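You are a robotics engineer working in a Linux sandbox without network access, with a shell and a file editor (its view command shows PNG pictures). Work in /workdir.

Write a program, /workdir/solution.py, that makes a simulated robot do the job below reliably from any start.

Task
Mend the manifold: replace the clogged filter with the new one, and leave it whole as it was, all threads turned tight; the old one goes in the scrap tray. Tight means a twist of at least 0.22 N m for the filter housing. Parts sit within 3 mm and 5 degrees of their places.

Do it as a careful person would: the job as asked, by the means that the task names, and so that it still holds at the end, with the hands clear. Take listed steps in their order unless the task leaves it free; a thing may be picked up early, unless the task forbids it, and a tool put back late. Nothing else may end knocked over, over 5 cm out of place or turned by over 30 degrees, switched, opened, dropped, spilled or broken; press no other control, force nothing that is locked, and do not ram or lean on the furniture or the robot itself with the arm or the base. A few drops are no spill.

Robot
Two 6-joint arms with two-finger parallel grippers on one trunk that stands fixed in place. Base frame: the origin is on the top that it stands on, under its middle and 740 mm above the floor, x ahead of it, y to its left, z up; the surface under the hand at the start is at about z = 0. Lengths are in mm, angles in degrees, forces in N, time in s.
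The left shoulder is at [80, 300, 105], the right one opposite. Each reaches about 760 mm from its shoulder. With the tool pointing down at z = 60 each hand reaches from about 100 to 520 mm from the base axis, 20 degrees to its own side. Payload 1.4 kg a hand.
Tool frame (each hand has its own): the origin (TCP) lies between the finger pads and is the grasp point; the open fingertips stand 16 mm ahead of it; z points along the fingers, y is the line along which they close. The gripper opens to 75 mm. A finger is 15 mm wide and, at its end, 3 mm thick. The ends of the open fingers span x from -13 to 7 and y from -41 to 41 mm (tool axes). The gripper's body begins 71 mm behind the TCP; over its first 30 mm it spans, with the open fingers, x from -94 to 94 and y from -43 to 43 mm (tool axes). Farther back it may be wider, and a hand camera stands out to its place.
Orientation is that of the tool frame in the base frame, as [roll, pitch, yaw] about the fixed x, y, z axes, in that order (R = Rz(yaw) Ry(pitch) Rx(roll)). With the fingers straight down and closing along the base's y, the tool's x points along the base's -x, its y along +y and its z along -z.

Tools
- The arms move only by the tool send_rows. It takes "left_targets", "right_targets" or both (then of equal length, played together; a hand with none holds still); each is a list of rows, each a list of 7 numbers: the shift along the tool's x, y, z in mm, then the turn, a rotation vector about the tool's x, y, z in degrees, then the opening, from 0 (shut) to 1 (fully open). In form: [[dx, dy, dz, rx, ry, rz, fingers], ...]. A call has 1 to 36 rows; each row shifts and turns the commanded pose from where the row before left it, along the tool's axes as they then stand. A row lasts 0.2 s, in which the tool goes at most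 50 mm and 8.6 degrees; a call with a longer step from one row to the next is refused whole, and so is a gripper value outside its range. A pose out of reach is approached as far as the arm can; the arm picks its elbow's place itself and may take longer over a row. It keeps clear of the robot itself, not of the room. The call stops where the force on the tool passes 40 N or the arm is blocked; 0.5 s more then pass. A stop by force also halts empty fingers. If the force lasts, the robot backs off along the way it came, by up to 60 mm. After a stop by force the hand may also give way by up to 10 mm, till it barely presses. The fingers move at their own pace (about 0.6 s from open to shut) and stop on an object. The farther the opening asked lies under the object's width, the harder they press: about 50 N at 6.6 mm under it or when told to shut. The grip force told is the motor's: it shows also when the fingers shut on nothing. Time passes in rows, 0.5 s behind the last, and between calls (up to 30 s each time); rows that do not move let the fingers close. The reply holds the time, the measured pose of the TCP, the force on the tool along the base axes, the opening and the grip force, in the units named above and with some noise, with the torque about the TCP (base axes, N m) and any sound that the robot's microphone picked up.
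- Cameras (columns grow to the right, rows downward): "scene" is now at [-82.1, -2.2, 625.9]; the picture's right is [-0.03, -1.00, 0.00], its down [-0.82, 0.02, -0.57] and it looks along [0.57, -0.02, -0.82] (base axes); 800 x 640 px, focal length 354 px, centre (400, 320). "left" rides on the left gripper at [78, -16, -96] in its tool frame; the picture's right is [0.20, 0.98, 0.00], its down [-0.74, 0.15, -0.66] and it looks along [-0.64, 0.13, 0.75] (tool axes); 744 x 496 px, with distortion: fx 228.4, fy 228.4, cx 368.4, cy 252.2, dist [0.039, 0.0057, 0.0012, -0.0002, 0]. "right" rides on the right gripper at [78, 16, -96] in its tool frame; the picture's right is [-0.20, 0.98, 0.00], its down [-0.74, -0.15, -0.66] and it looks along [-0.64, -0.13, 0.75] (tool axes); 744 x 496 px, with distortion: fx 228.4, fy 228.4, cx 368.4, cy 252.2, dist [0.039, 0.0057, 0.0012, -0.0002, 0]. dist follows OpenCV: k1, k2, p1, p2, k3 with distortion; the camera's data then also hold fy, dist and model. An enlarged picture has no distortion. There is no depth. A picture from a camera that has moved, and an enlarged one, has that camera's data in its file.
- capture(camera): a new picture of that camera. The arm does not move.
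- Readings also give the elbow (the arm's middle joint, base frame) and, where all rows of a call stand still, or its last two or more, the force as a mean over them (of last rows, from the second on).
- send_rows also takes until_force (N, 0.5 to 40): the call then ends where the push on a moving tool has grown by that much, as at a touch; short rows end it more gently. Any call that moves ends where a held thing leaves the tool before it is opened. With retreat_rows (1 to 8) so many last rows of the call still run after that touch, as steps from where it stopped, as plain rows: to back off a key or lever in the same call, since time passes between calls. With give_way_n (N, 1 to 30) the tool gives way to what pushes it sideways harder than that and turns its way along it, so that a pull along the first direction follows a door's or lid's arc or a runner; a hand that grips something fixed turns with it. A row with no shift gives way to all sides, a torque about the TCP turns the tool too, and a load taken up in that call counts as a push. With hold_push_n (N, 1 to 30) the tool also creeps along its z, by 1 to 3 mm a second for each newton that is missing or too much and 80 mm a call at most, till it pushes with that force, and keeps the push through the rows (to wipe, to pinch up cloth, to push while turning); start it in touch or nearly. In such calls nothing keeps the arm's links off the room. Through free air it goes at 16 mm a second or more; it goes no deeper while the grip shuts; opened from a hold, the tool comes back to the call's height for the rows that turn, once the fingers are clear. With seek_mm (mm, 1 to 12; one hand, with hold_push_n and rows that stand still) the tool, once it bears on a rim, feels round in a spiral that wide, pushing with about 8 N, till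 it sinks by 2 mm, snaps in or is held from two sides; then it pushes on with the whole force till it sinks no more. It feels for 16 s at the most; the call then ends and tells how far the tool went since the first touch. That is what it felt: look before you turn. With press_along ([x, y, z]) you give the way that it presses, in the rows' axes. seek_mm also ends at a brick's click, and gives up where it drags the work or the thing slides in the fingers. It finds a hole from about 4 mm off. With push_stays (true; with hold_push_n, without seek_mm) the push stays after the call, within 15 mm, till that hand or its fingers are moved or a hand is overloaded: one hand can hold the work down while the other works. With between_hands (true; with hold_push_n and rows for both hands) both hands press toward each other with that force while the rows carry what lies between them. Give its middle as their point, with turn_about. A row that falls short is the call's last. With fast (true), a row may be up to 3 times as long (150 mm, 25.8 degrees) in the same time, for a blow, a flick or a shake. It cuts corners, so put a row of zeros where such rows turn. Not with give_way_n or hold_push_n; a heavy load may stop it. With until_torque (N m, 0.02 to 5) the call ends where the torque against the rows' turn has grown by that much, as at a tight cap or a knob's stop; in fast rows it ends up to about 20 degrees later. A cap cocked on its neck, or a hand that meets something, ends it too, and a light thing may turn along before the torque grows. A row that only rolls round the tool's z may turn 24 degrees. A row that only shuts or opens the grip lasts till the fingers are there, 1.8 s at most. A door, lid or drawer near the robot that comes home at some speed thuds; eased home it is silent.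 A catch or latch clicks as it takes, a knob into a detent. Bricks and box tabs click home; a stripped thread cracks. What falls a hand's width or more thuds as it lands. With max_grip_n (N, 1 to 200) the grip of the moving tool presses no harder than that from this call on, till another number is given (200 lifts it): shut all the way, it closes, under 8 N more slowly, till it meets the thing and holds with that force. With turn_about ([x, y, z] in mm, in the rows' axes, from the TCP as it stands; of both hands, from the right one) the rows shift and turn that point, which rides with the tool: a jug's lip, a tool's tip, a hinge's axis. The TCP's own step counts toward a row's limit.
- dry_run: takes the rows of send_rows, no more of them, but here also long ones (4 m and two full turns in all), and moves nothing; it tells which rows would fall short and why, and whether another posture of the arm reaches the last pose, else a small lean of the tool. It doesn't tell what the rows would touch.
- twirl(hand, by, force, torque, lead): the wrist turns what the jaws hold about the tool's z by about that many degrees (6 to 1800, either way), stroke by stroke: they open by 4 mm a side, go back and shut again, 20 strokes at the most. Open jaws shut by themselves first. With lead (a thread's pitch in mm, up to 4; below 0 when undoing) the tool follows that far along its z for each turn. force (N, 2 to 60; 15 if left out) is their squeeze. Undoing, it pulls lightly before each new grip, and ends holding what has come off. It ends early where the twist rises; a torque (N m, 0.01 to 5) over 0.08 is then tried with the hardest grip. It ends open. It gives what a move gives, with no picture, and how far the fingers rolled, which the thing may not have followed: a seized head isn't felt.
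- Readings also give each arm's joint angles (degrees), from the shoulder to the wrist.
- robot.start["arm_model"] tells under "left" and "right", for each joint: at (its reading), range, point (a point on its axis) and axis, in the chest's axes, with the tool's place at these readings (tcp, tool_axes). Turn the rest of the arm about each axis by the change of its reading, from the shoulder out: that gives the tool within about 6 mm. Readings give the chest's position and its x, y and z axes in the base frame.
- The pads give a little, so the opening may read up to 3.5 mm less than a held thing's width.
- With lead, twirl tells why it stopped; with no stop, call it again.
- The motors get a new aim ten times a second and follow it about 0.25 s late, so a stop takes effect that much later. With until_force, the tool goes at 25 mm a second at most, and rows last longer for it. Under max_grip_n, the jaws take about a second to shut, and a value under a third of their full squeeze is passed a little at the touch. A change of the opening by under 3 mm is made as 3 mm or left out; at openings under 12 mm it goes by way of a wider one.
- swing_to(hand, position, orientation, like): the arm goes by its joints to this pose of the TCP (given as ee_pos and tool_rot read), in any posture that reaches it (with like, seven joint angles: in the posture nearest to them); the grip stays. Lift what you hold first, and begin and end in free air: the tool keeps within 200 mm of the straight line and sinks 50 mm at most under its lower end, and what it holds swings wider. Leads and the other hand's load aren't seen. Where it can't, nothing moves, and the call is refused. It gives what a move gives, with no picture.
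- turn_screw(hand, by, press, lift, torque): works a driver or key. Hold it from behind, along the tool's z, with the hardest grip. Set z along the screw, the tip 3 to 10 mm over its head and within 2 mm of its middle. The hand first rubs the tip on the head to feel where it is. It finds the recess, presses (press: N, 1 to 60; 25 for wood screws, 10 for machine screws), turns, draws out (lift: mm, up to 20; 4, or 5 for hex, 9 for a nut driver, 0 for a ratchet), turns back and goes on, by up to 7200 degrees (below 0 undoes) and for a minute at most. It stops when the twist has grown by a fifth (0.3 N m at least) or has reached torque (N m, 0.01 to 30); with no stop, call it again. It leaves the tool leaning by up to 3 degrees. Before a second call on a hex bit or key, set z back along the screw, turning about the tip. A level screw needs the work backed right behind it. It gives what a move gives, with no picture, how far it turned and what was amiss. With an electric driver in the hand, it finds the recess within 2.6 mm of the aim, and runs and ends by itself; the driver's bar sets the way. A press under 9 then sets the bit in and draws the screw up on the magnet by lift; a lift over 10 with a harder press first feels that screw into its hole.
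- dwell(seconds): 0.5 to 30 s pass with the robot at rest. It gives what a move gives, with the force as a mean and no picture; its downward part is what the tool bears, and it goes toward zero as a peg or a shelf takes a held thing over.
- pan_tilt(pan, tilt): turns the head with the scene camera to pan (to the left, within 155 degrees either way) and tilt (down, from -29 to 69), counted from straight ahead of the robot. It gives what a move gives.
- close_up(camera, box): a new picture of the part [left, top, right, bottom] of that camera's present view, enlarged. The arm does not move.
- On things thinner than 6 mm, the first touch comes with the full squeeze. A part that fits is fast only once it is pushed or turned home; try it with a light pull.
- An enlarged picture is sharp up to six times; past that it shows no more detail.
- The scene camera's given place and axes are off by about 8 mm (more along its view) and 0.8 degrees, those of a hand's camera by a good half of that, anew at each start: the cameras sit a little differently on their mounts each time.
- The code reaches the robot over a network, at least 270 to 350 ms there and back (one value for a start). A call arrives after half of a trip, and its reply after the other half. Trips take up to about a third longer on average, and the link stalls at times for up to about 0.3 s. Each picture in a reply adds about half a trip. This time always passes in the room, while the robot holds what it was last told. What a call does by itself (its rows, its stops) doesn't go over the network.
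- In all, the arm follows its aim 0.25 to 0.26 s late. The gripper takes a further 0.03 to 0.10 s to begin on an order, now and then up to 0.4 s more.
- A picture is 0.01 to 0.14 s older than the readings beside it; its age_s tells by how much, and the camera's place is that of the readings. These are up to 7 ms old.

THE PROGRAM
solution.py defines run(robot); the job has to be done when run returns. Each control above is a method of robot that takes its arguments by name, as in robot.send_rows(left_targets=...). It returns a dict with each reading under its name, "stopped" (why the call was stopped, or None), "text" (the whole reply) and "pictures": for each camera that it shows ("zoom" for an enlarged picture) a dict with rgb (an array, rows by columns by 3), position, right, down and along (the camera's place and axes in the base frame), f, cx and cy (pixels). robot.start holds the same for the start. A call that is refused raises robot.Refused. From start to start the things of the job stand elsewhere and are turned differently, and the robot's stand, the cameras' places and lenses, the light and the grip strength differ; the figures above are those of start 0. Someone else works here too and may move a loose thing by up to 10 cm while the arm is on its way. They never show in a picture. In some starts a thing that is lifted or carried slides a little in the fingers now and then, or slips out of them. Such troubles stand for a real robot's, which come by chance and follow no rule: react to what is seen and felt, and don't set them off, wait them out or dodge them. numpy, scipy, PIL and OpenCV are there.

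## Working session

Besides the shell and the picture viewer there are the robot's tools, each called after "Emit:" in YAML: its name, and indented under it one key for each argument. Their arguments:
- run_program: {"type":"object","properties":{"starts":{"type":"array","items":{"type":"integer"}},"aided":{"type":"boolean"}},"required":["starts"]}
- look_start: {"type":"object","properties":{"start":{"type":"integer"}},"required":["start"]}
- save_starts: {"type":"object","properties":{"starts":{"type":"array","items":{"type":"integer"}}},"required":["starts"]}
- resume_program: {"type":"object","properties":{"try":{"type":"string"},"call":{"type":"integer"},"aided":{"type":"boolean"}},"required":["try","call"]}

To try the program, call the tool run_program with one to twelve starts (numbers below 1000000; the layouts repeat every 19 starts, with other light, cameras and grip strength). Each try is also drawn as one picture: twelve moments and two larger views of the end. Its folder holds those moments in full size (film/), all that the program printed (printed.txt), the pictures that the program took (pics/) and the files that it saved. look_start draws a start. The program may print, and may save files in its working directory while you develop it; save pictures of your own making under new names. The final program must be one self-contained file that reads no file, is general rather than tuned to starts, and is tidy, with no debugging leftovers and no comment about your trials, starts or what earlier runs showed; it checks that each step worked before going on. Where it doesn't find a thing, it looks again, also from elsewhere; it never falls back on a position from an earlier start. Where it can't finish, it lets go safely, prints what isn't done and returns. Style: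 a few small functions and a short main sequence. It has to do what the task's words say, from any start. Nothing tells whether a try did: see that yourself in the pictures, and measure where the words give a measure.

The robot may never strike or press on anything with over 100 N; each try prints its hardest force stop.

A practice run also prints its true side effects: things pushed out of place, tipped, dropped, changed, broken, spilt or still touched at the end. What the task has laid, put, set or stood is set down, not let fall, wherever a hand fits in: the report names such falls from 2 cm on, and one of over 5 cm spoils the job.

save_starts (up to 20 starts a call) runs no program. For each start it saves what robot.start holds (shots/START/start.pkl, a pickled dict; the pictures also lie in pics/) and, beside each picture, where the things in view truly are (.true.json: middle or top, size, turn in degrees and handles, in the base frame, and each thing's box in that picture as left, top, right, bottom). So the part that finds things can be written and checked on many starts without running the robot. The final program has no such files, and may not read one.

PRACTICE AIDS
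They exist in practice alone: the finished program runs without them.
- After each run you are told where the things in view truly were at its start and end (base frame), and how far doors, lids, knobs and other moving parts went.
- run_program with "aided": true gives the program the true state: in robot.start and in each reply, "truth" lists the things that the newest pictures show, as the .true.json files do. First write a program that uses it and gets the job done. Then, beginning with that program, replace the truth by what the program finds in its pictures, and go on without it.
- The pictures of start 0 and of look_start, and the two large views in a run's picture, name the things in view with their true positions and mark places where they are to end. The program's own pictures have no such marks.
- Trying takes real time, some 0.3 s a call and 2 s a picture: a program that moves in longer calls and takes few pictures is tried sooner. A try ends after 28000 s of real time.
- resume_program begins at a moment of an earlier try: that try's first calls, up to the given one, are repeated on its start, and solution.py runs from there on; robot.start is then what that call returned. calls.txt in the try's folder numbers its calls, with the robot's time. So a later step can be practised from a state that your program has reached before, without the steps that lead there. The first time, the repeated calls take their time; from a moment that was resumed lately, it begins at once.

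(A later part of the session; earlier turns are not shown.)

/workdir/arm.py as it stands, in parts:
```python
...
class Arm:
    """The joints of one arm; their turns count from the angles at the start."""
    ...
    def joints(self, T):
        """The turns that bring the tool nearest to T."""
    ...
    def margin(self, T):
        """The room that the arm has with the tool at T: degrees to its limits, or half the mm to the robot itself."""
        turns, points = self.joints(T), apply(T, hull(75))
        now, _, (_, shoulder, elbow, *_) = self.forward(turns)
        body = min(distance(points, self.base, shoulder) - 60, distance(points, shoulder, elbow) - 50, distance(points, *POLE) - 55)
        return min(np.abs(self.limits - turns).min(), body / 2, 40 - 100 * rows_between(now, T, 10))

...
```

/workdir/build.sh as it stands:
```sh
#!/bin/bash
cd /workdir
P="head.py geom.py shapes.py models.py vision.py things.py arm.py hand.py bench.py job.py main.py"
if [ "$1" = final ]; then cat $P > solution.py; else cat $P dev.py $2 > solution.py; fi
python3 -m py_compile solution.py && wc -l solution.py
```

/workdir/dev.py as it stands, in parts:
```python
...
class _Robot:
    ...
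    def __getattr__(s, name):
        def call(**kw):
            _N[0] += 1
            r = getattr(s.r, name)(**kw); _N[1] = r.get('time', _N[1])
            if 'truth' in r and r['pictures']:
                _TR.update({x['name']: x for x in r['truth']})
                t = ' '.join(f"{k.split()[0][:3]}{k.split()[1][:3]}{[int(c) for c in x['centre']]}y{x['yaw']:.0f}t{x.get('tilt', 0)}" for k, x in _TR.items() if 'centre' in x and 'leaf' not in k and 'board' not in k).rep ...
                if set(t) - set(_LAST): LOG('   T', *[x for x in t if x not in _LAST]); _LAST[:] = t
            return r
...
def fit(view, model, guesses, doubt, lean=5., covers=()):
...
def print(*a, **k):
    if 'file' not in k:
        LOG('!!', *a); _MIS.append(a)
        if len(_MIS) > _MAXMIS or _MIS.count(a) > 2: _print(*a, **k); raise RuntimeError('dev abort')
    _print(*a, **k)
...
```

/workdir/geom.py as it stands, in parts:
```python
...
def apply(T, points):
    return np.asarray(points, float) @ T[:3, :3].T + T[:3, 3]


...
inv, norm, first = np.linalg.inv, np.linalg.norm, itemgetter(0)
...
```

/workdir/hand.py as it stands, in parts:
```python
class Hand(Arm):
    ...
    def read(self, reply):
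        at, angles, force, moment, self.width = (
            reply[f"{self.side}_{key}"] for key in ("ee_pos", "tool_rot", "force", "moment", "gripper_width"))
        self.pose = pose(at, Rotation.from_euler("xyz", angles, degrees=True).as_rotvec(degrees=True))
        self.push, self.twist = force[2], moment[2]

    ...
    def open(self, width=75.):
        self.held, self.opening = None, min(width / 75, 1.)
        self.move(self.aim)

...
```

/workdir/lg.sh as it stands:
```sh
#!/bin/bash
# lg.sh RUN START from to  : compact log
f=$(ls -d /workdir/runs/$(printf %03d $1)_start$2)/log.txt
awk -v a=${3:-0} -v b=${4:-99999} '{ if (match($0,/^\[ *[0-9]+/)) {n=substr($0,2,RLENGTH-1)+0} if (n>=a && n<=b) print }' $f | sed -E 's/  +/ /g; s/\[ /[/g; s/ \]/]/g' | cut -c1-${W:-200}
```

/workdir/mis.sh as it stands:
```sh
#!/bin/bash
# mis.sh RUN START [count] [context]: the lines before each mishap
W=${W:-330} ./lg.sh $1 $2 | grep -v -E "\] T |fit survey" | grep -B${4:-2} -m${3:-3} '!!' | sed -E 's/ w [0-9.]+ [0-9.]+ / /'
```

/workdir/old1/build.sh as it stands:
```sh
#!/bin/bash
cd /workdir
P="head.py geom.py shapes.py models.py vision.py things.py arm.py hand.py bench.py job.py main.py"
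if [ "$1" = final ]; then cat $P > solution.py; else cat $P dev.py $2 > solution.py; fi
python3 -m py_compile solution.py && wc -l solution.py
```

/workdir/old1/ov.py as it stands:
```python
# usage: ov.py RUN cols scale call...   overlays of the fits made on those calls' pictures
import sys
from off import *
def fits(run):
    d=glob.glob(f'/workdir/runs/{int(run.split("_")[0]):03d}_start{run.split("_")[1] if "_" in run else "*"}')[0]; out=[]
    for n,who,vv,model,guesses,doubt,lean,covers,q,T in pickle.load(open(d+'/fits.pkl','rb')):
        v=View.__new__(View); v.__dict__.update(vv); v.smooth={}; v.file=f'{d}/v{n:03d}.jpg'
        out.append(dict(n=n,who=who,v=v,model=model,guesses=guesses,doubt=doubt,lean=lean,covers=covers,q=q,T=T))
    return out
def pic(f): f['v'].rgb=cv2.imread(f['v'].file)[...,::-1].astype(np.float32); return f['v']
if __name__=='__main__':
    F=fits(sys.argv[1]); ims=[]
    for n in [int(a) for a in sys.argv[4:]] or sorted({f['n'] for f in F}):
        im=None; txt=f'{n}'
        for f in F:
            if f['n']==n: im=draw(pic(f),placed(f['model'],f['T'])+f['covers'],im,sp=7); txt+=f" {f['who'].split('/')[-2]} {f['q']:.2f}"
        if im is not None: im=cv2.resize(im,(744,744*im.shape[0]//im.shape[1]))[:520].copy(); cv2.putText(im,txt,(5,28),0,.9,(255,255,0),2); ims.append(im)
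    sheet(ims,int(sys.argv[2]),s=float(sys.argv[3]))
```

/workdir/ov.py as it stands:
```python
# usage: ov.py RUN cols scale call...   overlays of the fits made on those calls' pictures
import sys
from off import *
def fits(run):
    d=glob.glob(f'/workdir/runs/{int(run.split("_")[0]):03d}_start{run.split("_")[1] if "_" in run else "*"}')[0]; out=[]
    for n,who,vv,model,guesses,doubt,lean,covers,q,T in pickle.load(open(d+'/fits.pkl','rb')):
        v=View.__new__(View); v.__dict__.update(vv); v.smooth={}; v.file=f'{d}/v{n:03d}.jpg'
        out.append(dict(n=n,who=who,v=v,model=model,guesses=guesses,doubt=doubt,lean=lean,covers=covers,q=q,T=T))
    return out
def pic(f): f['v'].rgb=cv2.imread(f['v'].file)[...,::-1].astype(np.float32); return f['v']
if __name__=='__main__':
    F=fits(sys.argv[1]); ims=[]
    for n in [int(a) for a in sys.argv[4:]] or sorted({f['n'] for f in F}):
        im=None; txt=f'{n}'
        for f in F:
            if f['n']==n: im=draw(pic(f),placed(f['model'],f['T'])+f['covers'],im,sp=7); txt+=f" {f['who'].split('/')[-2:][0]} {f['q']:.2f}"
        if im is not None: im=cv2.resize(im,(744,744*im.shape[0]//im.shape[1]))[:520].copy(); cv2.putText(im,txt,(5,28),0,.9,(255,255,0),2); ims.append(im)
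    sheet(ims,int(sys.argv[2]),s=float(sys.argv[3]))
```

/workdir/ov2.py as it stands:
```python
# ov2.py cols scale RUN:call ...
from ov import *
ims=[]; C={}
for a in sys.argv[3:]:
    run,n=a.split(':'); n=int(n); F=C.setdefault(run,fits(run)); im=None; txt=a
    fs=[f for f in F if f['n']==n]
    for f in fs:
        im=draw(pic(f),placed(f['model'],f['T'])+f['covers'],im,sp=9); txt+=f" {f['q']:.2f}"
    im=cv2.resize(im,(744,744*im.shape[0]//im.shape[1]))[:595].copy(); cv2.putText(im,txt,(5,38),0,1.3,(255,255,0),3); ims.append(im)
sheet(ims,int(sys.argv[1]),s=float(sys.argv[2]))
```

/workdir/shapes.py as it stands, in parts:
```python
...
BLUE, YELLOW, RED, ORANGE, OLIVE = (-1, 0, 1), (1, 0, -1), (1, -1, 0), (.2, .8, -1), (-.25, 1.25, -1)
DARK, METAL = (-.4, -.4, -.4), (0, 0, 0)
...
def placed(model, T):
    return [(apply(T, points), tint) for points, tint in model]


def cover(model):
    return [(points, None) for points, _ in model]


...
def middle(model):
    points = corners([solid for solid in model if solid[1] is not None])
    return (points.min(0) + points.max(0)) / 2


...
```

```bash
cd /workdir && ./build.sh dev
```

```text
1179 solution.py
```

Emit:
run_program:
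  starts: [0,5,7,8,14,17]
  aided: true

```text
start 0: the program ran to its end; ended at 722 s after 477 calls; force stops 0; side effects: none; picture: runs/026_start0/film.png
truly, at the start (base frame, mm): sprayer manifold middle [260.0, -93.0, 61.0], turned -114.0 degrees; new filter middle [286.0, -231.0, 44.0], turned -134.0 degrees; filter housing middle [260.0, -93.0, 104.0], turned -114.0 degrees; scrap tray inside top [282.0, 189.0, 4.0], turned -62.0 degrees; sprayer leaflet middle [503.0, -183.0, 133.0], turned -88.0 degrees; sprayer parts board middle [262.0, -326.0, 12.0], turned -80.0 degrees; scrap tray middle [282.0, 189.0, 15.0], turned -62.0 degrees
truly, at the end (base frame, mm): sprayer manifold middle [260.0, -93.0, 61.0], turned -114.0 degrees; new filter middle [259.0, -93.0, 101.0], turned -151.0 degrees; filter stopper middle [260.0, -93.0, 138.0], turned -99.0 degrees; filter housing middle [168.0, 2.0, 52.0], turned -41.0 degrees; clogged filter middle [279.0, 202.0, 17.0], turned 151.0 degrees; scrap tray inside top [280.0, 191.0, 4.0], turned -62.0 degrees; sprayer parts board middle [262.0, -326.0, 12.0], turned -80.0 degrees; sprayer leaflet middle [503.0, -183.0, 133.0], turned -88.0 degrees; scrap tray middle [280.0, 191.0, 15.0], turned -62.0 degrees
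Looking again: the stopper sits askew.
Looking again: the stopper sits askew.
Looking again: the stopper sits askew.
EXC RuntimeError('dev abort') at call [477, 721.4]

start 5: the program ran to its end; ended at 914 s after 559 calls; force stops 0; side effects: none; picture: runs/026_start5/film.png
truly, at the start (base frame, mm): sprayer manifold middle [154.0, -64.0, 61.0], turned -65.0 degrees; new filter middle [293.0, -298.0, 44.0], turned 149.0 degrees; filter housing middle [154.0, -64.0, 104.0], turned -65.0 degrees; scrap tray inside top [260.0, 144.0, 4.0], turned -82.0 degrees; sprayer parts board middle [295.0, -353.0, 12.0], turned -97.0 degrees; scrap tray middle [260.0, 144.0, 15.0], turned -82.0 degrees; sprayer leaflet middle [494.0, 22.0, 133.0], turned -87.0 degrees
truly, at the end (base frame, mm): sprayer manifold middle [154.0, -65.0, 61.0], turned -66.0 degrees; filter housing middle [154.0, -65.0, 104.0], turned -32.0 degrees; clogged filter middle [262.0, 132.0, 17.0], turned -45.0 degrees; scrap tray inside top [260.0, 144.0, 4.0], turned -82.0 degrees; sprayer parts board middle [295.0, -353.0, 12.0], turned -97.0 degrees; scrap tray middle [260.0, 144.0, 15.0], turned -82.0 degrees
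Looking again: the left hand was held up.
Looking again: the left hand was held up.
The manifold is mended.

start 7: the program ran to its end; ended at 8 s after 6 calls; force stops 0; side effects: none; picture: runs/026_start7/film.png
truly, at the start (base frame, mm): sprayer manifold middle [187.0, 30.0, 61.0], turned -106.0 degrees; new filter middle [267.0, -147.0, 44.0], turned -99.0 degrees; filter housing middle [187.0, 30.0, 104.0], turned -106.0 degrees; scrap tray inside top [243.0, 359.0, 4.0], turned -95.0 degrees; scrap tray middle [243.0, 359.0, 15.0], turned -95.0 degrees; sprayer parts board middle [255.0, -215.0, 12.0], turned -72.0 degrees; sprayer leaflet middle [517.0, 56.0, 133.0], turned -96.0 degrees
truly, at the end (base frame, mm): sprayer manifold middle [187.0, 30.0, 61.0], turned -106.0 degrees; new filter middle [267.0, -147.0, 44.0], turned -99.0 degrees; filter housing middle [187.0, 30.0, 104.0], turned -106.0 degrees; scrap tray inside top [243.0, 359.0, 4.0], turned -95.0 degrees; scrap tray middle [243.0, 359.0, 15.0], turned -95.0 degrees; sprayer parts board middle [255.0, -215.0, 12.0], turned -72.0 degrees; laser level switch middle [320.0, -770.0, 147.0], turned to -10.0 degrees (shut -10.0, open 10.0); laser level middle [320.0, -770.0, 95.0], turned 90.0 degrees
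truly, parts that move: laser level switch turns from -10 (shut) to 10 (open) degrees: -10 at the start, -10 to -10 on the way, -10 at the end
EXC KeyError('yaw') at call [6, 7.5]

start 8: the program ran to its end; ended at 508 s after 316 calls; force stops 0; side effects: none; picture: runs/026_start8/film.png
truly, at the start (base frame, mm): sprayer manifold middle [188.0, -11.0, 61.0], turned -114.0 degrees; new filter middle [425.0, -247.0, 13.0], turned -94.0 degrees; filter housing middle [188.0, -11.0, 104.0], turned -114.0 degrees; scrap tray inside top [374.0, 225.0, 4.0], turned -68.0 degrees; scrap tray middle [374.0, 225.0, 15.0], turned -68.0 degrees; sprayer parts board middle [279.0, -285.0, 12.0], turned -93.0 degrees; sprayer leaflet middle [587.0, 4.0, 133.0], turned -93.0 degrees
truly, at the end (base frame, mm): sprayer manifold middle [190.0, -14.0, 61.0], turned -111.0 degrees; new filter middle [281.0, -445.0, 13.0], turned -124.0 degrees; filter stopper middle [336.0, 34.0, 11.0], turned -83.0 degrees; filter housing middle [318.0, -92.0, 52.0], turned -176.0 degrees; clogged filter middle [379.0, 229.0, 17.0], turned 158.0 degrees; scrap tray inside top [371.0, 226.0, 4.0], turned -69.0 degrees; sprayer parts board middle [279.0, -285.0, 12.0], turned -93.0 degrees; scrap tray middle [371.0, 226.0, 15.0], turned -69.0 degrees
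Looking again: the manifold is not where it was.
Stopped, as the new filter cannot be taken from where it is. Not done: putting on the new filter, putting on the stopper, putting on the housing, tightening the housing.

start 14: the program ran to its end; ended at 359 s after 193 calls; force stops 0; side effects: spray clogged is still touched; picture: runs/026_start14/film.png
truly, at the start (base frame, mm): sprayer manifold middle [249.0, 37.0, 61.0], turned -116.0 degrees; new filter middle [324.0, -245.0, 44.0], turned -170.0 degrees; filter housing middle [249.0, 37.0, 104.0], turned -116.0 degrees; scrap tray inside top [233.0, 244.0, 4.0], turned -89.0 degrees; scrap tray middle [233.0, 244.0, 15.0], turned -89.0 degrees; sprayer parts board middle [249.0, -192.0, 12.0], turned -101.0 degrees; sprayer leaflet middle [501.0, -16.0, 133.0], turned -89.0 degrees
truly, at the end (base frame, mm): sprayer manifold middle [249.0, 37.0, 61.0], turned -116.0 degrees; new filter middle [324.0, -245.0, 44.0], turned -170.0 degrees; filter stopper middle [337.0, -409.0, 11.0], turned -173.0 degrees; filter housing middle [344.0, -47.0, 52.0], turned -173.0 degrees; clogged filter middle [227.0, 245.0, 103.0], turned 168.0 degrees; scrap tray inside top [233.0, 244.0, 4.0], turned -89.0 degrees; scrap tray middle [233.0, 244.0, 15.0], turned -89.0 degrees; sprayer leaflet middle [501.0, -16.0, 133.0], turned -89.0 degrees; sprayer parts board middle [249.0, -192.0, 12.0], turned -101.0 degrees
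Looking again: the right hand was held up.
Looking again: the right hand was held up.
Looking again: the right hand was held up.
EXC RuntimeError('dev abort') at call [193, 358.6]

start 17: the program ran to its end; ended at 619 s after 387 calls; force stops 0; side effects: spray bowl is still touched; picture: runs/026_start17/film.png
truly, at the start (base frame, mm): sprayer manifold middle [277.0, -17.0, 61.0], turned -101.0 degrees; new filter middle [346.0, -197.0, 44.0], turned 78.0 degrees; filter housing middle [277.0, -17.0, 104.0], turned -101.0 degrees; scrap tray inside top [221.0, 211.0, 4.0], turned -114.0 degrees; sprayer parts board middle [250.0, -243.0, 12.0], turned -88.0 degrees; sprayer leaflet middle [505.0, 123.0, 133.0], turned -83.0 degrees; scrap tray middle [221.0, 211.0, 15.0], turned -114.0 degrees
truly, at the end (base frame, mm): sprayer manifold middle [277.0, -17.0, 61.0], turned -101.0 degrees; new filter middle [277.0, -16.0, 101.0], turned 107.0 degrees; filter housing middle [166.0, 62.0, 80.0], turned -110.0 degrees; clogged filter middle [219.0, 210.0, 17.0], turned -139.0 degrees; scrap tray inside top [221.0, 211.0, 4.0], turned -114.0 degrees; scrap tray middle [221.0, 211.0, 15.0], turned -114.0 degrees; sprayer parts board middle [250.0, -243.0, 12.0], turned -88.0 degrees; sprayer leaflet middle [505.0, 123.0, 133.0], turned -83.0 degrees
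Looking again: the right hand was held up.
Looking again: the right hand was held up.
Looking again: the right hand was held up.
EXC RuntimeError('dev abort') at call [387, 619.2]
```

```bash
cd /workdir; sed -i "s/if 'centre' in x and 'leaf'/if 'centre' in x and 'yaw' in x and 'laser' not in k and 'leaf'/" dev.py; for s in 5 14 17; do echo "== $s"; ./mis.sh 26 $s 2 4; done
```

```text
== 5
[335 530.4] put_on/take/shut_on l [347.7 -95.9 82.6] e [-0.3 0.5 1.] [-0. 0.1 -0.] F [-0.7 0.3 0.5] M [7 0 1] 
[336 531.9] put_on/take/reach l [344.8 -90.3 104.3] e [-3. 5.2 -9.4] [1.3 1.3 -0.2] F [-2.3 1.1 -2.7] M [-4 -5 2] 
[337 532.9] put_on/take/reach l [345.1 -91.9 106.8] e [-5.3 8.3 -17.3] [2.4 2.1 -0.2] F [-1.1 1.6 -2.9] M [1 -6 1] 
[338 534.0] take/reach/held_up l [342.9 -89.7 103.] e [-2.2 2.2 -3.8] [0.7 0.6 -0.1] F [0.8 -0.2 -1.8] M [-3 3 -1] 
[338 534.0] !! Looking again: the left hand was held up.
--
[347 556.0] fit set_down/see_held/see sto/hou q=0.67 d=5 [312.8 -102.6 107.8] moved [1.1 1.9 1.8] axis [1.5 -2.9 57.2]
[348 557.6] set_aside/set_down/reach l [313.5 -105.3 110.8] e [-3.6 2.5 -15.7] [2.5 1.4 0.2] F [2.5 -2.3 -0.5] M [4 0 2] 
[349 558.7] set_aside/set_down/reach l [313.6 -105.2 110.8] e [-5.5 3.9 -18.5] [2.9 1.8 0.1] F [-0.1 -0.1 -3.1] M [0 -3 4] 
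[350 559.8] set_down/reach/held_up l [311.1 -103.7 108.5] e [-2.5 1.5 -2.3] [0.5 0.4 -0.1] F [1.3 -0.2 -1.8] M [1 4 1] 
[350 559.8] !! Looking again: the left hand was held up.
== 14
[175 315.5] fit take/see_held/see filter q=0.71 d=5 [244.9 52.2 180.2] moved [0.2 -0.1 0.4] axis [1.3 -5. 57.1]
[176 317.3] set_down/go_over/travel r [242.3 46.1 213.] e [-1.2 -2. -1.3] [0.2 0.6 -0.2] F [-1.5 -2.7 -2.5] M [3 2 -2] 
[177 323.2] set_down/go_over/travel r [241.2 250.1 150.3] e [0.4 10.5 10.4] [10.9 -9.8 4.4] F [-2.4 -2.6 -1.] M [13 -11 1] ["right hand out of reach, approached as far as the arm can: row 25 (row 25: the arm can't take that pose from this posture; short by 3.0 mm and 6.0 degrees)"]
[178 324.4] go_over/travel/held_up r [241.2 250.5 151.6] e [0. 0.4 1.3] [0.1 -0.1 0.] F [-1.6 -2.3 0.5] M [11 -12 1] 
[178 324.4] !! Looking again: the right hand was held up.
[178 324.4] == survey [] unsure old held [None, 'old']
[179 325.5] clear_hands/go_over/travel r [242.2 252. 154.3] e [1. 1.9 -23.8] [0.8 -0.4 0.] F [-0.2 -0.5 -1.7] M [13 -13 -1] ["right hand out of reach, approached as far as the arm can: row 1 (row 1: the arm can't take that pose from this posture; short by 13.0 mm and 0.0 degrees)"]
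[180 327.7] clear_hands/go_over/travel r [221.6 235.1 163.9] e [-174. 516.8 -79.3] [31.2 41.5 -7.5] F [0.3 1. -1.1] M [14 -6 -3] ["right hand out of reach, approached as far as the arm can: row 5 (row 5: the arm can't take that pose from this posture; short by 3.0 mm and 3.0 degrees)"]
[181 328.7] go_over/travel/held_up r [221. 234.8 160.9] e [-0.6 -0.3 -3.] [-0.5 0.3 -0.1] F [0.9 1.2 -0.8] M [14 -5 -3] 
[181 328.7] !! Looking again: the right hand was held up.
== 17
[175 309.3] fit take/see_held/see filter q=0.68 d=5 [276.6 -15.1 165.5] moved [-1.7 -1.5 0.1] axis [1.5 -0.6 57.3]
[176 311.0] set_down/go_over/travel r [276.1 -15.2 213.7] e [-3. -0.8 -0.3] [0.1 0.1 0.] F [-1.8 -3.3 -2.8] M [5 -1 7] 
[177 317.5] set_down/go_over/travel r [204.1 203. 142.1] e [2.5 -6. 7.4] [5. 3.1 -6.4] F [0.3 1.3 1.1] M [2 5 0] ['right hand out of reach, approached as far as the arm can: row 28 (row 28: the arm would meet the other arm; short by 6.0 mm and 7.0 degrees)']
[178 318.6] go_over/travel/held_up r [204.1 203. 141.9] e [0. 0. -0.2] [-0.1 -0. -0.] F [0.5 0.6 1.3] M [1 5 -1] 
[178 318.6] !! Looking again: the right hand was held up.
--
[338 543.1] take/close_in/reach r [159.2 72.9 73.7] e [0.5 0.6 -3.2] [-1. -0.4 0.2] F [-0.6 1.8 1.] M [-1 -1 -2] 
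[339 544.8] put_on/take/shut_on r [158.6 72.1 72.8] e [-0.1 -0.2 -4.1] [-1. -0.5 0.2] F [0.8 2.2 0.2] M [-5 1 -2] 
[340 546.3] put_on/take/reach r [157.1 65.9 94.7] e [-1.8 -7. -17.6] [-3.4 0. 0.2] F [0.2 -2.2 -3.7] M [5 -1 -4] 
[341 547.4] take/reach/held_up r [155.6 62.4 91.1] e [-1.5 -3.5 -3.6] [-1.3 -0. 0.4] F [0. 0.4 -1.5] M [0 4 -1] 
[341 547.4] !! Looking again: the right hand was held up.
```

```bash
cd /workdir && W=230 ./mis.sh 26 0 2 9; echo; W=200 ./lg.sh 26 8 | grep -E "plan|!!|== survey|\] T" | tail -24
```

```text
[292 473.9] put_on/insert/lower l [264.9 -85.4 150.9] e [1.9 -2.9 5.2] [-0.8 -0.3 0.2] F [1.3 -1.4 4.7] M [6 2 0] 
[293 474.9] put_on/insert/lower l [265.1 -85. 151.1] e [2.2 -2.5 0.4] [-0.7 -0.3 0.2] F [0.3 0.8 0.2] M [-4 0 1] 
[294 474.9] fit sight/see_held/see sto/hou q=0.95 d=5 [269.7 -91.2 134.9] moved [0.8 -1.1 -0.5] axis [-0.8 -0.4 57.3]
[294 474.9] fit insert/sight/see mani q=0.71 d=5 [267.9 -88.5 128.4] moved [1.6 -1.4 -0.3] axis [1.4 -2.1 57.2]
[294 474.9] seated stopper True [-1.6 -3. -0.9] [0.5 2.7]
[295 477.1] put_on/open l [265.1 -85. 151.2] e [2.2 -2.5 0.5] [-0.7 -0.2 0.1] F [0.8 -0.5 0.9] M [2 -7 0] 
[296 477.1] fit put_on/check_seat/see sto/hou q=0.97 d=6 [267.6 -90.5 133.7] moved [-0.5 -1.8 -2.2] axis [0.3 -0.7 57.3]
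[296 477.1] fit put_on/check_seat/see mani q=0.69 d=6 [266.2 -87.4 128.5] moved [-1.7 1.1 0.] axis [0.4 -1.7 57.3]
[296 477.1] seated stopper False [-2.2 -2.6 -2.2] [0.8 0.5]
[296 477.1] !! Looking again: the stopper sits askew.
--
[373 586.5] put_on/insert/lower l [266. -84.6 153.2] e [-0.4 -1.9 7.3] [-0.9 -0.3 -0.2] F [0.8 -2.3 4.1] M [11 2 -1] 
[374 587.6] put_on/insert/lower l [266. -84.5 153.3] e [-0.4 -1.8 2.4] [-0.9 -0.3 -0.2] F [-0.5 0.7 -0.3] M [-1 1 -5] 
[375 587.6] fit sight/see_held/see sto/hou q=0.86 d=5 [268.8 -89.2 133.9] moved [0.4 -0.4 -0.4] axis [-0.8 0.5 57.3]
[375 587.6] fit insert/sight/see mani q=0.67 d=5 [267.3 -86.7 128.1] moved [0.2 -0.1 -0.8] axis [0.2 -1.5 57.3]
[375 587.6] seated stopper True [-1.7 -2.7 -1.6] [1.4 1.8]
[376 589.8] put_on/open l [265.2 -83.6 152.8] e [-1.2 -0.9 1.9] [-0.5 -0.2 -0.2] F [-1.2 2. -0.7] M [-2 -3 -1] 
[377 589.8] fit put_on/check_seat/see sto/hou q=0.98 d=6 [268.6 -90.6 133.4] moved [1.3 -3.7 -2.2] axis [-0.3 -0.3 57.3]
[377 589.8] fit put_on/check_seat/see mani q=0.68 d=6 [266.8 -87.1 128.2] moved [-0.4 -0.4 0.1] axis [0.2 -1.5 57.3]
[377 589.8] seated stopper False [-2.4 -3.2 -2.2] [0.9 1.]
[377 589.8] !! Looking again: the stopper sits askew.

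[156 275.8] T filsto[336,34,11]y-83t0
[161 275.8] plan old filter 1.0s ('left', '[189.1 -21.6 126.3] z[9.8 -26.9 -49.6] x[-17. 46.6 -28.6] m34', '[370. 194.6 48.] z[10.7 26.6 -49.6] x[18.6 46. 28.7] m26')
[176 303.4] T clofil[192,-13,168]y-111t1
[180 312.7] T clofil[380,214,127]y-174t60
[181 312.7] T clofil[380,214,126]y-174t60
[189 323.8] == survey [] unsure None held [None, None]
[192 330.7] T scrtra[371,226,15]y-69t0 clofil[379,229,17]y158t90
[198 330.7] plan new filter 0.1s None
[198 330.7] plan new filter 0.4s ('right', '[442.1 -264.5 19.4] z[28.6 -2.1 -49.6] x[-49.5 3.6 -28.6] m24', '[188.1 123.4 19.4] z[27.5 -7.9 -49.6] x[-47.7 13.7 -28.6] m18')
[210 353.2] T newfil[422,-251,47]y-96t91
[213 363.4] T newfil[174,139,49]y-103t89
[225 376.9] == survey [] unsure None held [None, None]
[229 388.7] T newfil[172,127,13]y75t90
[233 388.7] plan new filter 0.8s ('right', '[195.8 108.1 20.] z[-14.3 4. -55.3] x[53.3 -14.9 -14.8] m22', '[194.3 -31. 126.3] z[-30.9 45.9 -14.8] x[-8.3 12.3 55.3] m14')
[251 421.2] T newfil[172,127,52]y76t90
[255 433.4] T newfil[187,-2,200]y170t3
[255 433.4] !! Looking again: the manifold is not where it was.
[255 433.4] == survey [] unsure new held [None, 'new']
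[258 446.3] T newfil[279,-445,213]y-111t102
[261 446.3] plan new filter 0.0s None
[261 446.3] plan new filter 0.0s None
[261 446.3] plan new filter 0.0s None
[261 446.3] plan new filter 0.0s None
[316 507.5] !! Stopped, as the new filter cannot be taken from where it is. Not done: putting on the new filter, putting on the stopper, putting on the housing, tightening the housing.
```

```bash
cd /workdir && for s in 0 5 8 14 17; do echo == $s; ./lg.sh 26 $s | grep comes_free | sed -E 's/.*comes_free (.) \[[^ ]+ [^ ]+ ([^]]+)\] e \[[^ ]+ [^ ]+ ([^]]+)\].* F \[[^ ]+ [^ ]+ ([^]]+)\].*/\1 z\2 e\3 F\4/' | tr '\n' '|'; echo; done
```

```text
== 0
r z140.9 e-20.5 F-14.5|r z140. e0.6 F3.|r z142.2 e-20.3 F-14.2|r z140.7 e0.1 F2.6|r z156.4 e-7.7 F-1.9|r z172.1 e-5.9 F-3.6|
== 5
r z117.1 e-22.2 F-16.4|r z116.5 e-0.8 F2.4|r z119. e-21.3 F-15.9|r z118. e-0.3 F2.8|r z134.8 e-6. F-3.1|r z149.3 e-5.5 F-3.2|
== 8
r z139.7 e-20.9 F-10.7|r z138.8 e0.2 F3.4|r z154.8 e-6.2 F-1.2|r z170. e-5. F-2.9|
== 14
r z140.5 e-20.4 F-7.8|r z139.8 e0.8 F2.6|r z157.8 e-4.7 F-2.9|r z172. e-4.5 F-3.5|
== 17
r z132.6 e-20.6 F-11.7|r z131.6 e0.4 F3.8|r z149.6 e-4.8 F-3.9|r z163.3 e-5.1 F-3.7|
```

```bash
cd /workdir && cat > t19.py <<'E'
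# depth bias of parts against the manifold, where they truly sit on it
from ov import *
for run in sys.argv[1:]:
    F=fits(run)
    for f in F:
        m=f['model']; n=len(m)
        if n<12 or f['doubt']!=6 or f['q']<.5 or not f['who'].endswith('close_in/see'): continue
        v=pic(f); body=m[:12]; rest=m[12:]
        top=rest[-2:] if len(rest)!=5 else rest
        name='filt' if len(rest)==5 else 'hous' if top[0][1]==DARK else 'stop'
        if name=='stop': m=m[:-2]+[(p,ORANGE) for p,_ in top]; top=m[-2:]
        q,M=fit(v,m[:-len(top)],[f['T']],4,5,f['covers']+placed(cover(top),f['T']))
        c=middle(top); s=apply(M,c)-v.eye; d=norm(s); s/=d; out=''
        for t in ([RED,ORANGE] if name=='stop' else [None]):
            tp=[(p,t or u) for p,u in top]
            q2,P=fit(v,tp,[M],4,5,f['covers']+placed(cover(m[:-len(top)]),M))
            e=apply(P,c)-apply(M,c); out+=f' | q {q2:.2f} depth {e@s:5.1f} perp {norm(e-s*(e@s)):.1f} z {(e-s*(e@s))[2]:4.1f}'
        print(run,f['n'],name,f'q {q:.2f} d {d:.0f}',out)
        v.rgb=None; v.smooth={}
E
python3 t19.py 23_13 24_0 24_5 24_7 24_8 24_14 24_17 26_0 26_5 26_8 26_14 26_17 | sort -k3,3 -s
```

```text
24_0 243 filt q 0.69 d 136  | q 0.77 depth   2.5 perp 0.3 z  0.0
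24_7 355 filt q 0.56 d 135  | q 0.93 depth   0.3 perp 1.0 z -0.5
24_8 174 filt q 0.69 d 144  | q 0.70 depth  -3.0 perp 2.2 z -1.9
24_14 459 filt q 0.75 d 134  | q 0.59 depth   0.6 perp 0.6 z -0.1
24_17 181 filt q 0.68 d 138  | q 0.84 depth   3.0 perp 1.2 z  0.1
26_0 170 filt q 0.69 d 136  | q 0.72 depth   2.6 perp 1.4 z  0.2
26_5 179 filt q 0.70 d 139  | q 0.80 depth   3.3 perp 2.7 z  0.4
26_8 169 filt q 0.69 d 145  | q 0.64 depth  -2.5 perp 2.2 z -1.9
26_14 169 filt q 0.68 d 124  | q 0.68 depth   1.6 perp 0.3 z -0.2
26_17 169 filt q 0.65 d 144  | q 0.57 depth  -3.3 perp 1.7 z -1.5
23_13 24 hous q 0.73 d 129  | q 0.83 depth  -0.5 perp 0.6 z  0.4
23_13 432 hous q 0.73 d 131  | q 0.77 depth  -0.9 perp 0.5 z -0.1
24_0 22 hous q 0.62 d 135  | q 0.80 depth   0.9 perp 1.1 z  0.6
24_5 19 hous q 0.69 d 132  | q 0.90 depth  -1.4 perp 0.6 z -0.3
24_7 23 hous q 0.63 d 131  | q 0.87 depth  -1.5 perp 2.1 z  0.0
24_8 21 hous q 0.66 d 126  | q 0.84 depth  -0.5 perp 1.6 z  0.2
24_14 22 hous q 0.74 d 117  | q 0.80 depth   1.1 perp 2.4 z  0.9
24_17 22 hous q 0.71 d 137  | q 0.79 depth  -0.6 perp 0.0 z  0.0
26_0 18 hous q 0.69 d 134  | q 0.81 depth   0.5 perp 0.8 z  0.4
26_5 19 hous q 0.70 d 131  | q 0.89 depth  -1.3 perp 0.5 z -0.2
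26_5 476 hous q 0.71 d 130  | q 0.88 depth  -1.2 perp 0.6 z -0.2
26_8 19 hous q 0.59 d 125  | q 0.83 depth   1.1 perp 1.0 z -0.9
26_14 20 hous q 0.75 d 116  | q 0.80 depth   1.1 perp 2.4 z  1.0
26_17 18 hous q 0.67 d 137  | q 0.81 depth   0.1 perp 0.8 z  0.4
23_13 157 stop q 0.65 d 135  | q 0.93 depth  -1.0 perp 1.5 z -1.3 | q 0.92 depth  -1.0 perp 1.5 z -1.2
24_0 137 stop q 0.64 d 137  | q 0.98 depth   1.9 perp 1.4 z -1.2 | q 0.98 depth   2.6 perp 1.3 z -1.2
24_5 138 stop q 0.63 d 138  | q 0.99 depth   3.3 perp 1.9 z -1.7 | q 0.99 depth   3.3 perp 1.9 z -1.7
24_8 133 stop q 0.70 d 140  | q 0.93 depth  -0.3 perp 2.1 z -1.9 | q 0.87 depth  -0.3 perp 2.1 z -1.9
24_14 141 stop q 0.64 d 125  | q 0.96 depth   2.0 perp 1.3 z -1.2 | q 0.97 depth   2.2 perp 1.3 z -1.2
24_17 140 stop q 0.59 d 141  | q 0.94 depth   1.3 perp 1.4 z -1.2 | q 0.85 depth   1.4 perp 1.4 z -1.3
26_0 130 stop q 0.62 d 133  | q 0.98 depth   4.5 perp 0.6 z -0.5 | q 0.98 depth   4.6 perp 0.6 z -0.5
26_0 309 stop q 0.67 d 131  | q 0.99 depth   3.3 perp 0.7 z -0.5 | q 0.98 depth   3.3 perp 0.7 z -0.5
26_0 392 stop q 0.67 d 133  | q 0.99 depth   3.4 perp 0.4 z -0.2 | q 0.99 depth   3.6 perp 0.4 z -0.3
26_5 134 stop q 0.64 d 138  | q 0.99 depth   3.6 perp 1.4 z -1.3 | q 0.99 depth   3.6 perp 1.5 z -1.3
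26_8 128 stop q 0.66 d 142  | q 0.94 depth   3.1 perp 1.5 z -1.3 | q 0.87 depth   3.6 perp 1.4 z -1.2
26_14 128 stop q 0.64 d 123  | q 0.95 depth   1.5 perp 1.6 z -1.4 | q 0.97 depth   1.8 perp 1.5 z -1.4
26_17 130 stop q 0.60 d 141  | q 0.89 depth  -0.6 perp 1.2 z -1.0 | q 0.89 depth  -0.5 perp 1.1 z -1.0
```

```bash
cd /workdir && python3 ov2.py 3 0.66 26_0:294 26_0:296 26_0:377 26_8:255 26_8:251 26_8:245
```

```text
Traceback (most recent call last):
  File "/workdir/ov2.py", line 9, in <module>
    im=cv2.resize(im,(744,744*im.shape[0]//im.shape[1]))[:595].copy(); cv2.putText(im,txt,(5,38),0,1.3,(255,255,0),3); ims.append(im)
                              ^^^^^^^^
AttributeError: 'NoneType' object has no attribute 'shape'
```

```bash
cd /workdir && W=210 ./lg.sh 26 8 250 256 | grep -v "\] T"; python3 ov2.py 2 1 26_8:255 26_0:296
```

```text
[250 421.2] put_on/take/reach r [181. 134.4 64.1] e [-0.5 -0.3 1.] [-0. -0.2 0.1] F [-1.2 -3.8 -1.6] M [1 1 2] w 25.4 17.5 
[251 421.2] fit take/see_held/see filter q=0.75 d=5 [156.5 140.2 59.2] moved [-0.5 -0.1 1.5] axis [55.5 -14.1 -0.8]
[252 423.1] put_on/go_over/travel r [181.2 133.7 104.7] e [-0.3 -1. 3.1] [0.6 -0.4 0.1] F [-1.4 -4.3 -2.] M [5 2 -1] w 25.4 17.4 
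[253 431.1] put_on/go_over/travel r [145.2 3.2 202.1] e [-1.6 0.1 1.9] [0.1 -1.9 0.5] F [-2.7 -0.6 -0.5] M [-4 -6 3] w 25.4 17.3 
[254 433.4] put_on/go_over/travel r [183.1 -3.2 228.5] e [-2.5 0.5 1.3] [-0.4 -2.2 0.5] F [-1.1 0.8 0.3] M [-3 -7 2] w 25.4 17.8 
[255 433.4] fit sight/see_held/see filter q=0.93 d=5 [180.5 0.4 203.5] moved [0.1 -0.2 0.1] axis [-2.2 0.7 57.3]
[255 433.4] fit put_on/sight/see mani q=0.41 d=35 [185. -9.1 132.4] moved [3.1 -9.7 -9.9] axis [-0.9 -2.9 57.2]
[255 433.4] fit put_on/sight/see mani q=0.41 d=45 [184.9 -9. 131.9] moved [3. -9.7 -10.4] axis [-0.9 -2.9 57.2]
[255 433.4] !! Looking again: the manifold is not where it was.
[255 433.4] == survey [] unsure new held [None, 'new']
[256 444.3] clear_hands/go_over/travel r [329.7 -330.2 221.9] e [1.9 1. 3.5] [-0.5 -0.7 0.9] F [1.8 0.8 0.8] M [-3 -1 2] w 25.4 17.6 
```

View /workdir/tmp/a.jpg

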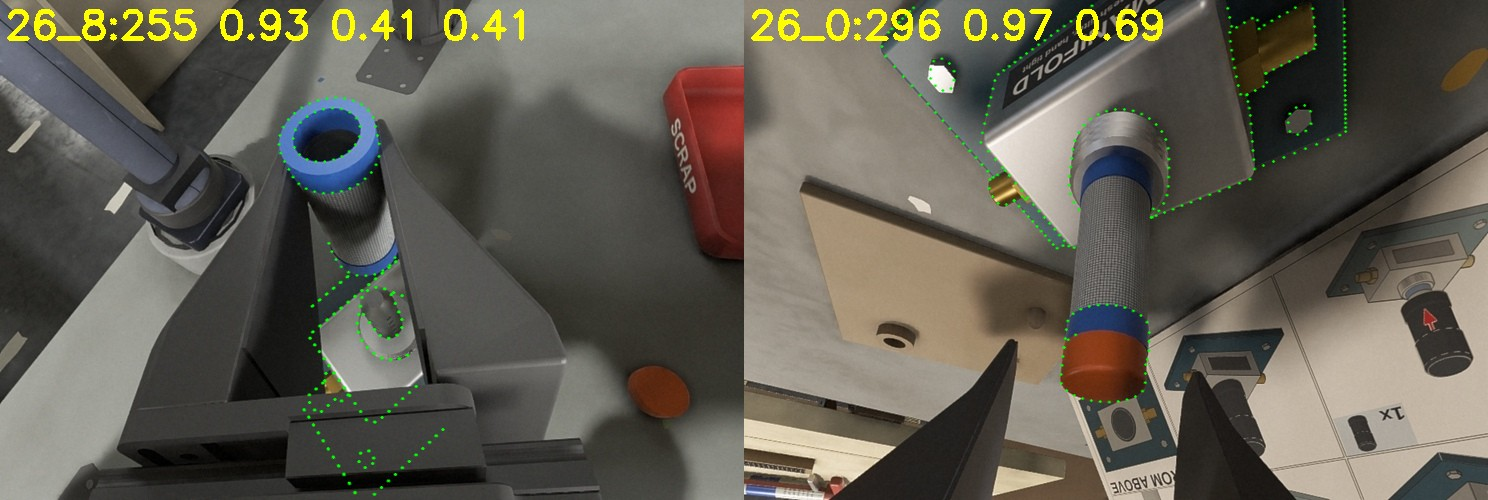

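```bash
cd /workdir && W=190 ./lg.sh 24 14 140 175 | grep -E "T |!!|plan|lower|open|shut" | head -30; grep -h -i -E "slip|thud" runs/02[346]*/log.txt | cut -c1-250 | head
```

```text
[145 270.2] set_aside/take/shut_on r [241.7 44.4 167.8] e [-1.4 0. 0.4] [0. 0. 0.4] F [-0.1 0.1 0.3] M [-1 -1 3] w 24.6 16.1 
[147 271.5] T filsto[250,36,161]y-116t1
[152 279.8] T filsto[257,-354,58]y172t4
[154 282.6] !! Looking again: the right hand was held up.
[157 285.5] T filsto[236,-376,132]y164t23
[165 285.5] plan stopper 0.2s ('right', False, False)
[168 301.0] T filsto[258,-356,47]y172t4
[170 303.8] !! Looking again: the right hand was held up.
[173 306.7] T filsto[235,-373,130]y166t22
[164 307.7] !! Looking again: the housing slipped out of the fingers.
```

```bash
cd /workdir && ls runs/026_start14 | grep -v -E "^v[0-9]|state"; sed -n 178,182p runs/026_start14/calls.txt | cut -c1-400; W=260 ./lg.sh 26 14 160 194 | grep -E "plan|travel|held_up" | cut -c1-330; cat > tm.py <<'E'
from off import *
import zlib
S=pickle.loads(zlib.decompress(open('runs/026_start14/state178.z','rb').read()))
a=Arm(S['start'],'right'); z=np.array(S['start']['arm_model']['right']['at'])[[0,1,3,4,5,6]]
T=S['hands'][1]['pose']; print(T, a.joints(T)+z, a.margin(T))
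for f in sorted(glob.glob('runs/026_start14/state18*.z')):
    T=pickle.loads(zlib.decompress(open(f,'rb').read()))['hands'][1]['pose']; print(f,a.joints(T)+z, a.margin(T))
E
python3 tm.py
```

```text
calls.txt
film
film.png
fits.pkl
log.txt
pics
printed.txt
solution.py
178 324.4 s send_rows
179 325.5 s send_rows
180 327.7 s send_rows
181 328.7 s send_rows
182 329.9 s send_rows
[161 287.1] plan old filter 0.9s ('right', '[237.9 25.5 124.3] z[14.3 24.8 -49.6] x[-24.8 -43. -28.6] m35', '[237.1 217.4 48.] z[-19.2 21.3 -49.6] x[-33.2 36.9 28.6] m9')
[162 298.6] close_in/go_over/travel r [239.9 45. 193.8] e [-2.2 -3.9 -2.5] [-0.2 0.4 -0.3] F [-1.1 -3. -0.8] M [-2 6 0] w 51.1 0.1 
[176 317.3] set_down/go_over/travel r [242.3 46.1 213.] e [-1.2 -2. -1.3] [0.2 0.6 -0.2] F [-1.5 -2.7 -2.5] M [3 2 -2] w 25.7 18.7 
[177 323.2] set_down/go_over/travel r [241.2 250.1 150.3] e [0.4 10.5 10.4] [10.9 -9.8 4.4] F [-2.4 -2.6 -1.] M [13 -11 1] w 25.7 18.6 ["right hand out of reach, approached as far as the arm can: row 25 (row 25: the arm can't take that pose from this posture; 
[178 324.4] go_over/travel/held_up r [241.2 250.5 151.6] e [0. 0.4 1.3] [0.1 -0.1 0.] F [-1.6 -2.3 0.5] M [11 -12 1] w 25.7 18.8 
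[179 325.5] clear_hands/go_over/travel r [242.2 252. 154.3] e [1. 1.9 -23.8] [0.8 -0.4 0.] F [-0.2 -0.5 -1.7] M [13 -13 -1] w 25.7 18.5 ["right hand out of reach, approached as far as the arm can: row 1 (row 1: the arm can't take that pose from this posture; s
[180 327.7] clear_hands/go_over/travel r [221.6 235.1 163.9] e [-174. 516.8 -79.3] [31.2 41.5 -7.5] F [0.3 1. -1.1] M [14 -6 -3] w 25.7 19.1 ["right hand out of reach, approached as far as the arm can: row 5 (row 5: the arm can't take that pose from this postu
[181 328.7] go_over/travel/held_up r [221. 234.8 160.9] e [-0.6 -0.3 -3.] [-0.5 0.3 -0.1] F [0.9 1.2 -0.8] M [14 -5 -3] w 25.7 18.7 
[182 329.9] clear_hands/go_over/travel r [220.6 233.9 159.1] e [-1. -1.2 -26.6] [-0.9 0.6 -0.1] F [0.1 1.7 -1.2] M [11 -4 2] w 25.7 18.7 ["right hand out of reach, approached as far as the arm can: row 1 (row 1: the arm can't take that pose from this posture; 
[183 338.0] clear_hands/go_over/travel r [356.4 -365.6 256.2] e [1.6 -4. 20.8] [-1.6 1.4 1.4] F [2.2 -0.2 3.2] M [-1 5 -1] w 25.7 18.1 
[184 340.2] clear_hands/go_over/travel r [263.7 -447.3 243.] e [3. -6.7 23.] [-1.8 0.8 1.4] F [0.1 1.1 -2.2] M [-3 0 4] w 25.7 18.2 
[190 340.2] plan old filter 0.4s ('right', False, False)
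[191 354.1] set_down/go_over/travel r [203.9 200.5 200.7] e [0.3 8. 17.6] [3.6 -2.5 1.3] F [-1. -0.7 -0.4] M [23 -15 0] w 25.7 18.3 
[192 357.5] set_down/go_over/travel r [241.4 249.6 154.] e [0.6 10. 14.] [11.3 -10.2 4.9] F [-1.7 -0.4 -1.] M [31 -22 4] w 25.7 17.2 ['right hand out of reach, approached as far as the arm can: row 12 (row 12: joint 4 at its end (1 is at the shoulder); short b
[193 358.6] go_over/travel/held_up r [239.2 246. 135.8] e [-2.2 -3.6 -18.2] [-3. 1.7 -0.1] F [0.6 0.6 -2.4] M [18 -12 2] w 25.7 18.0 
 hand.travel(T, self.safe_level(hand, T))
 File "solution.py", line 540, in travel
 self.held_up(T)
 File "solution.py", line 532, in held_up
[[ -0.71   0.67  -0.21 241.2 ]
 [  0.5    0.7    0.51 250.5 ]
 [  0.49   0.26  -0.83 151.6 ]
 [  0.     0.     0.     1.  ]] [ 60.76  65.88   8.4   83.56  64.19 105.52] 4.442097808993852
runs/026_start14/state181.z [63.09 61.22 12.09 82.66 69.7  80.5 ] 5.336955355088979
```

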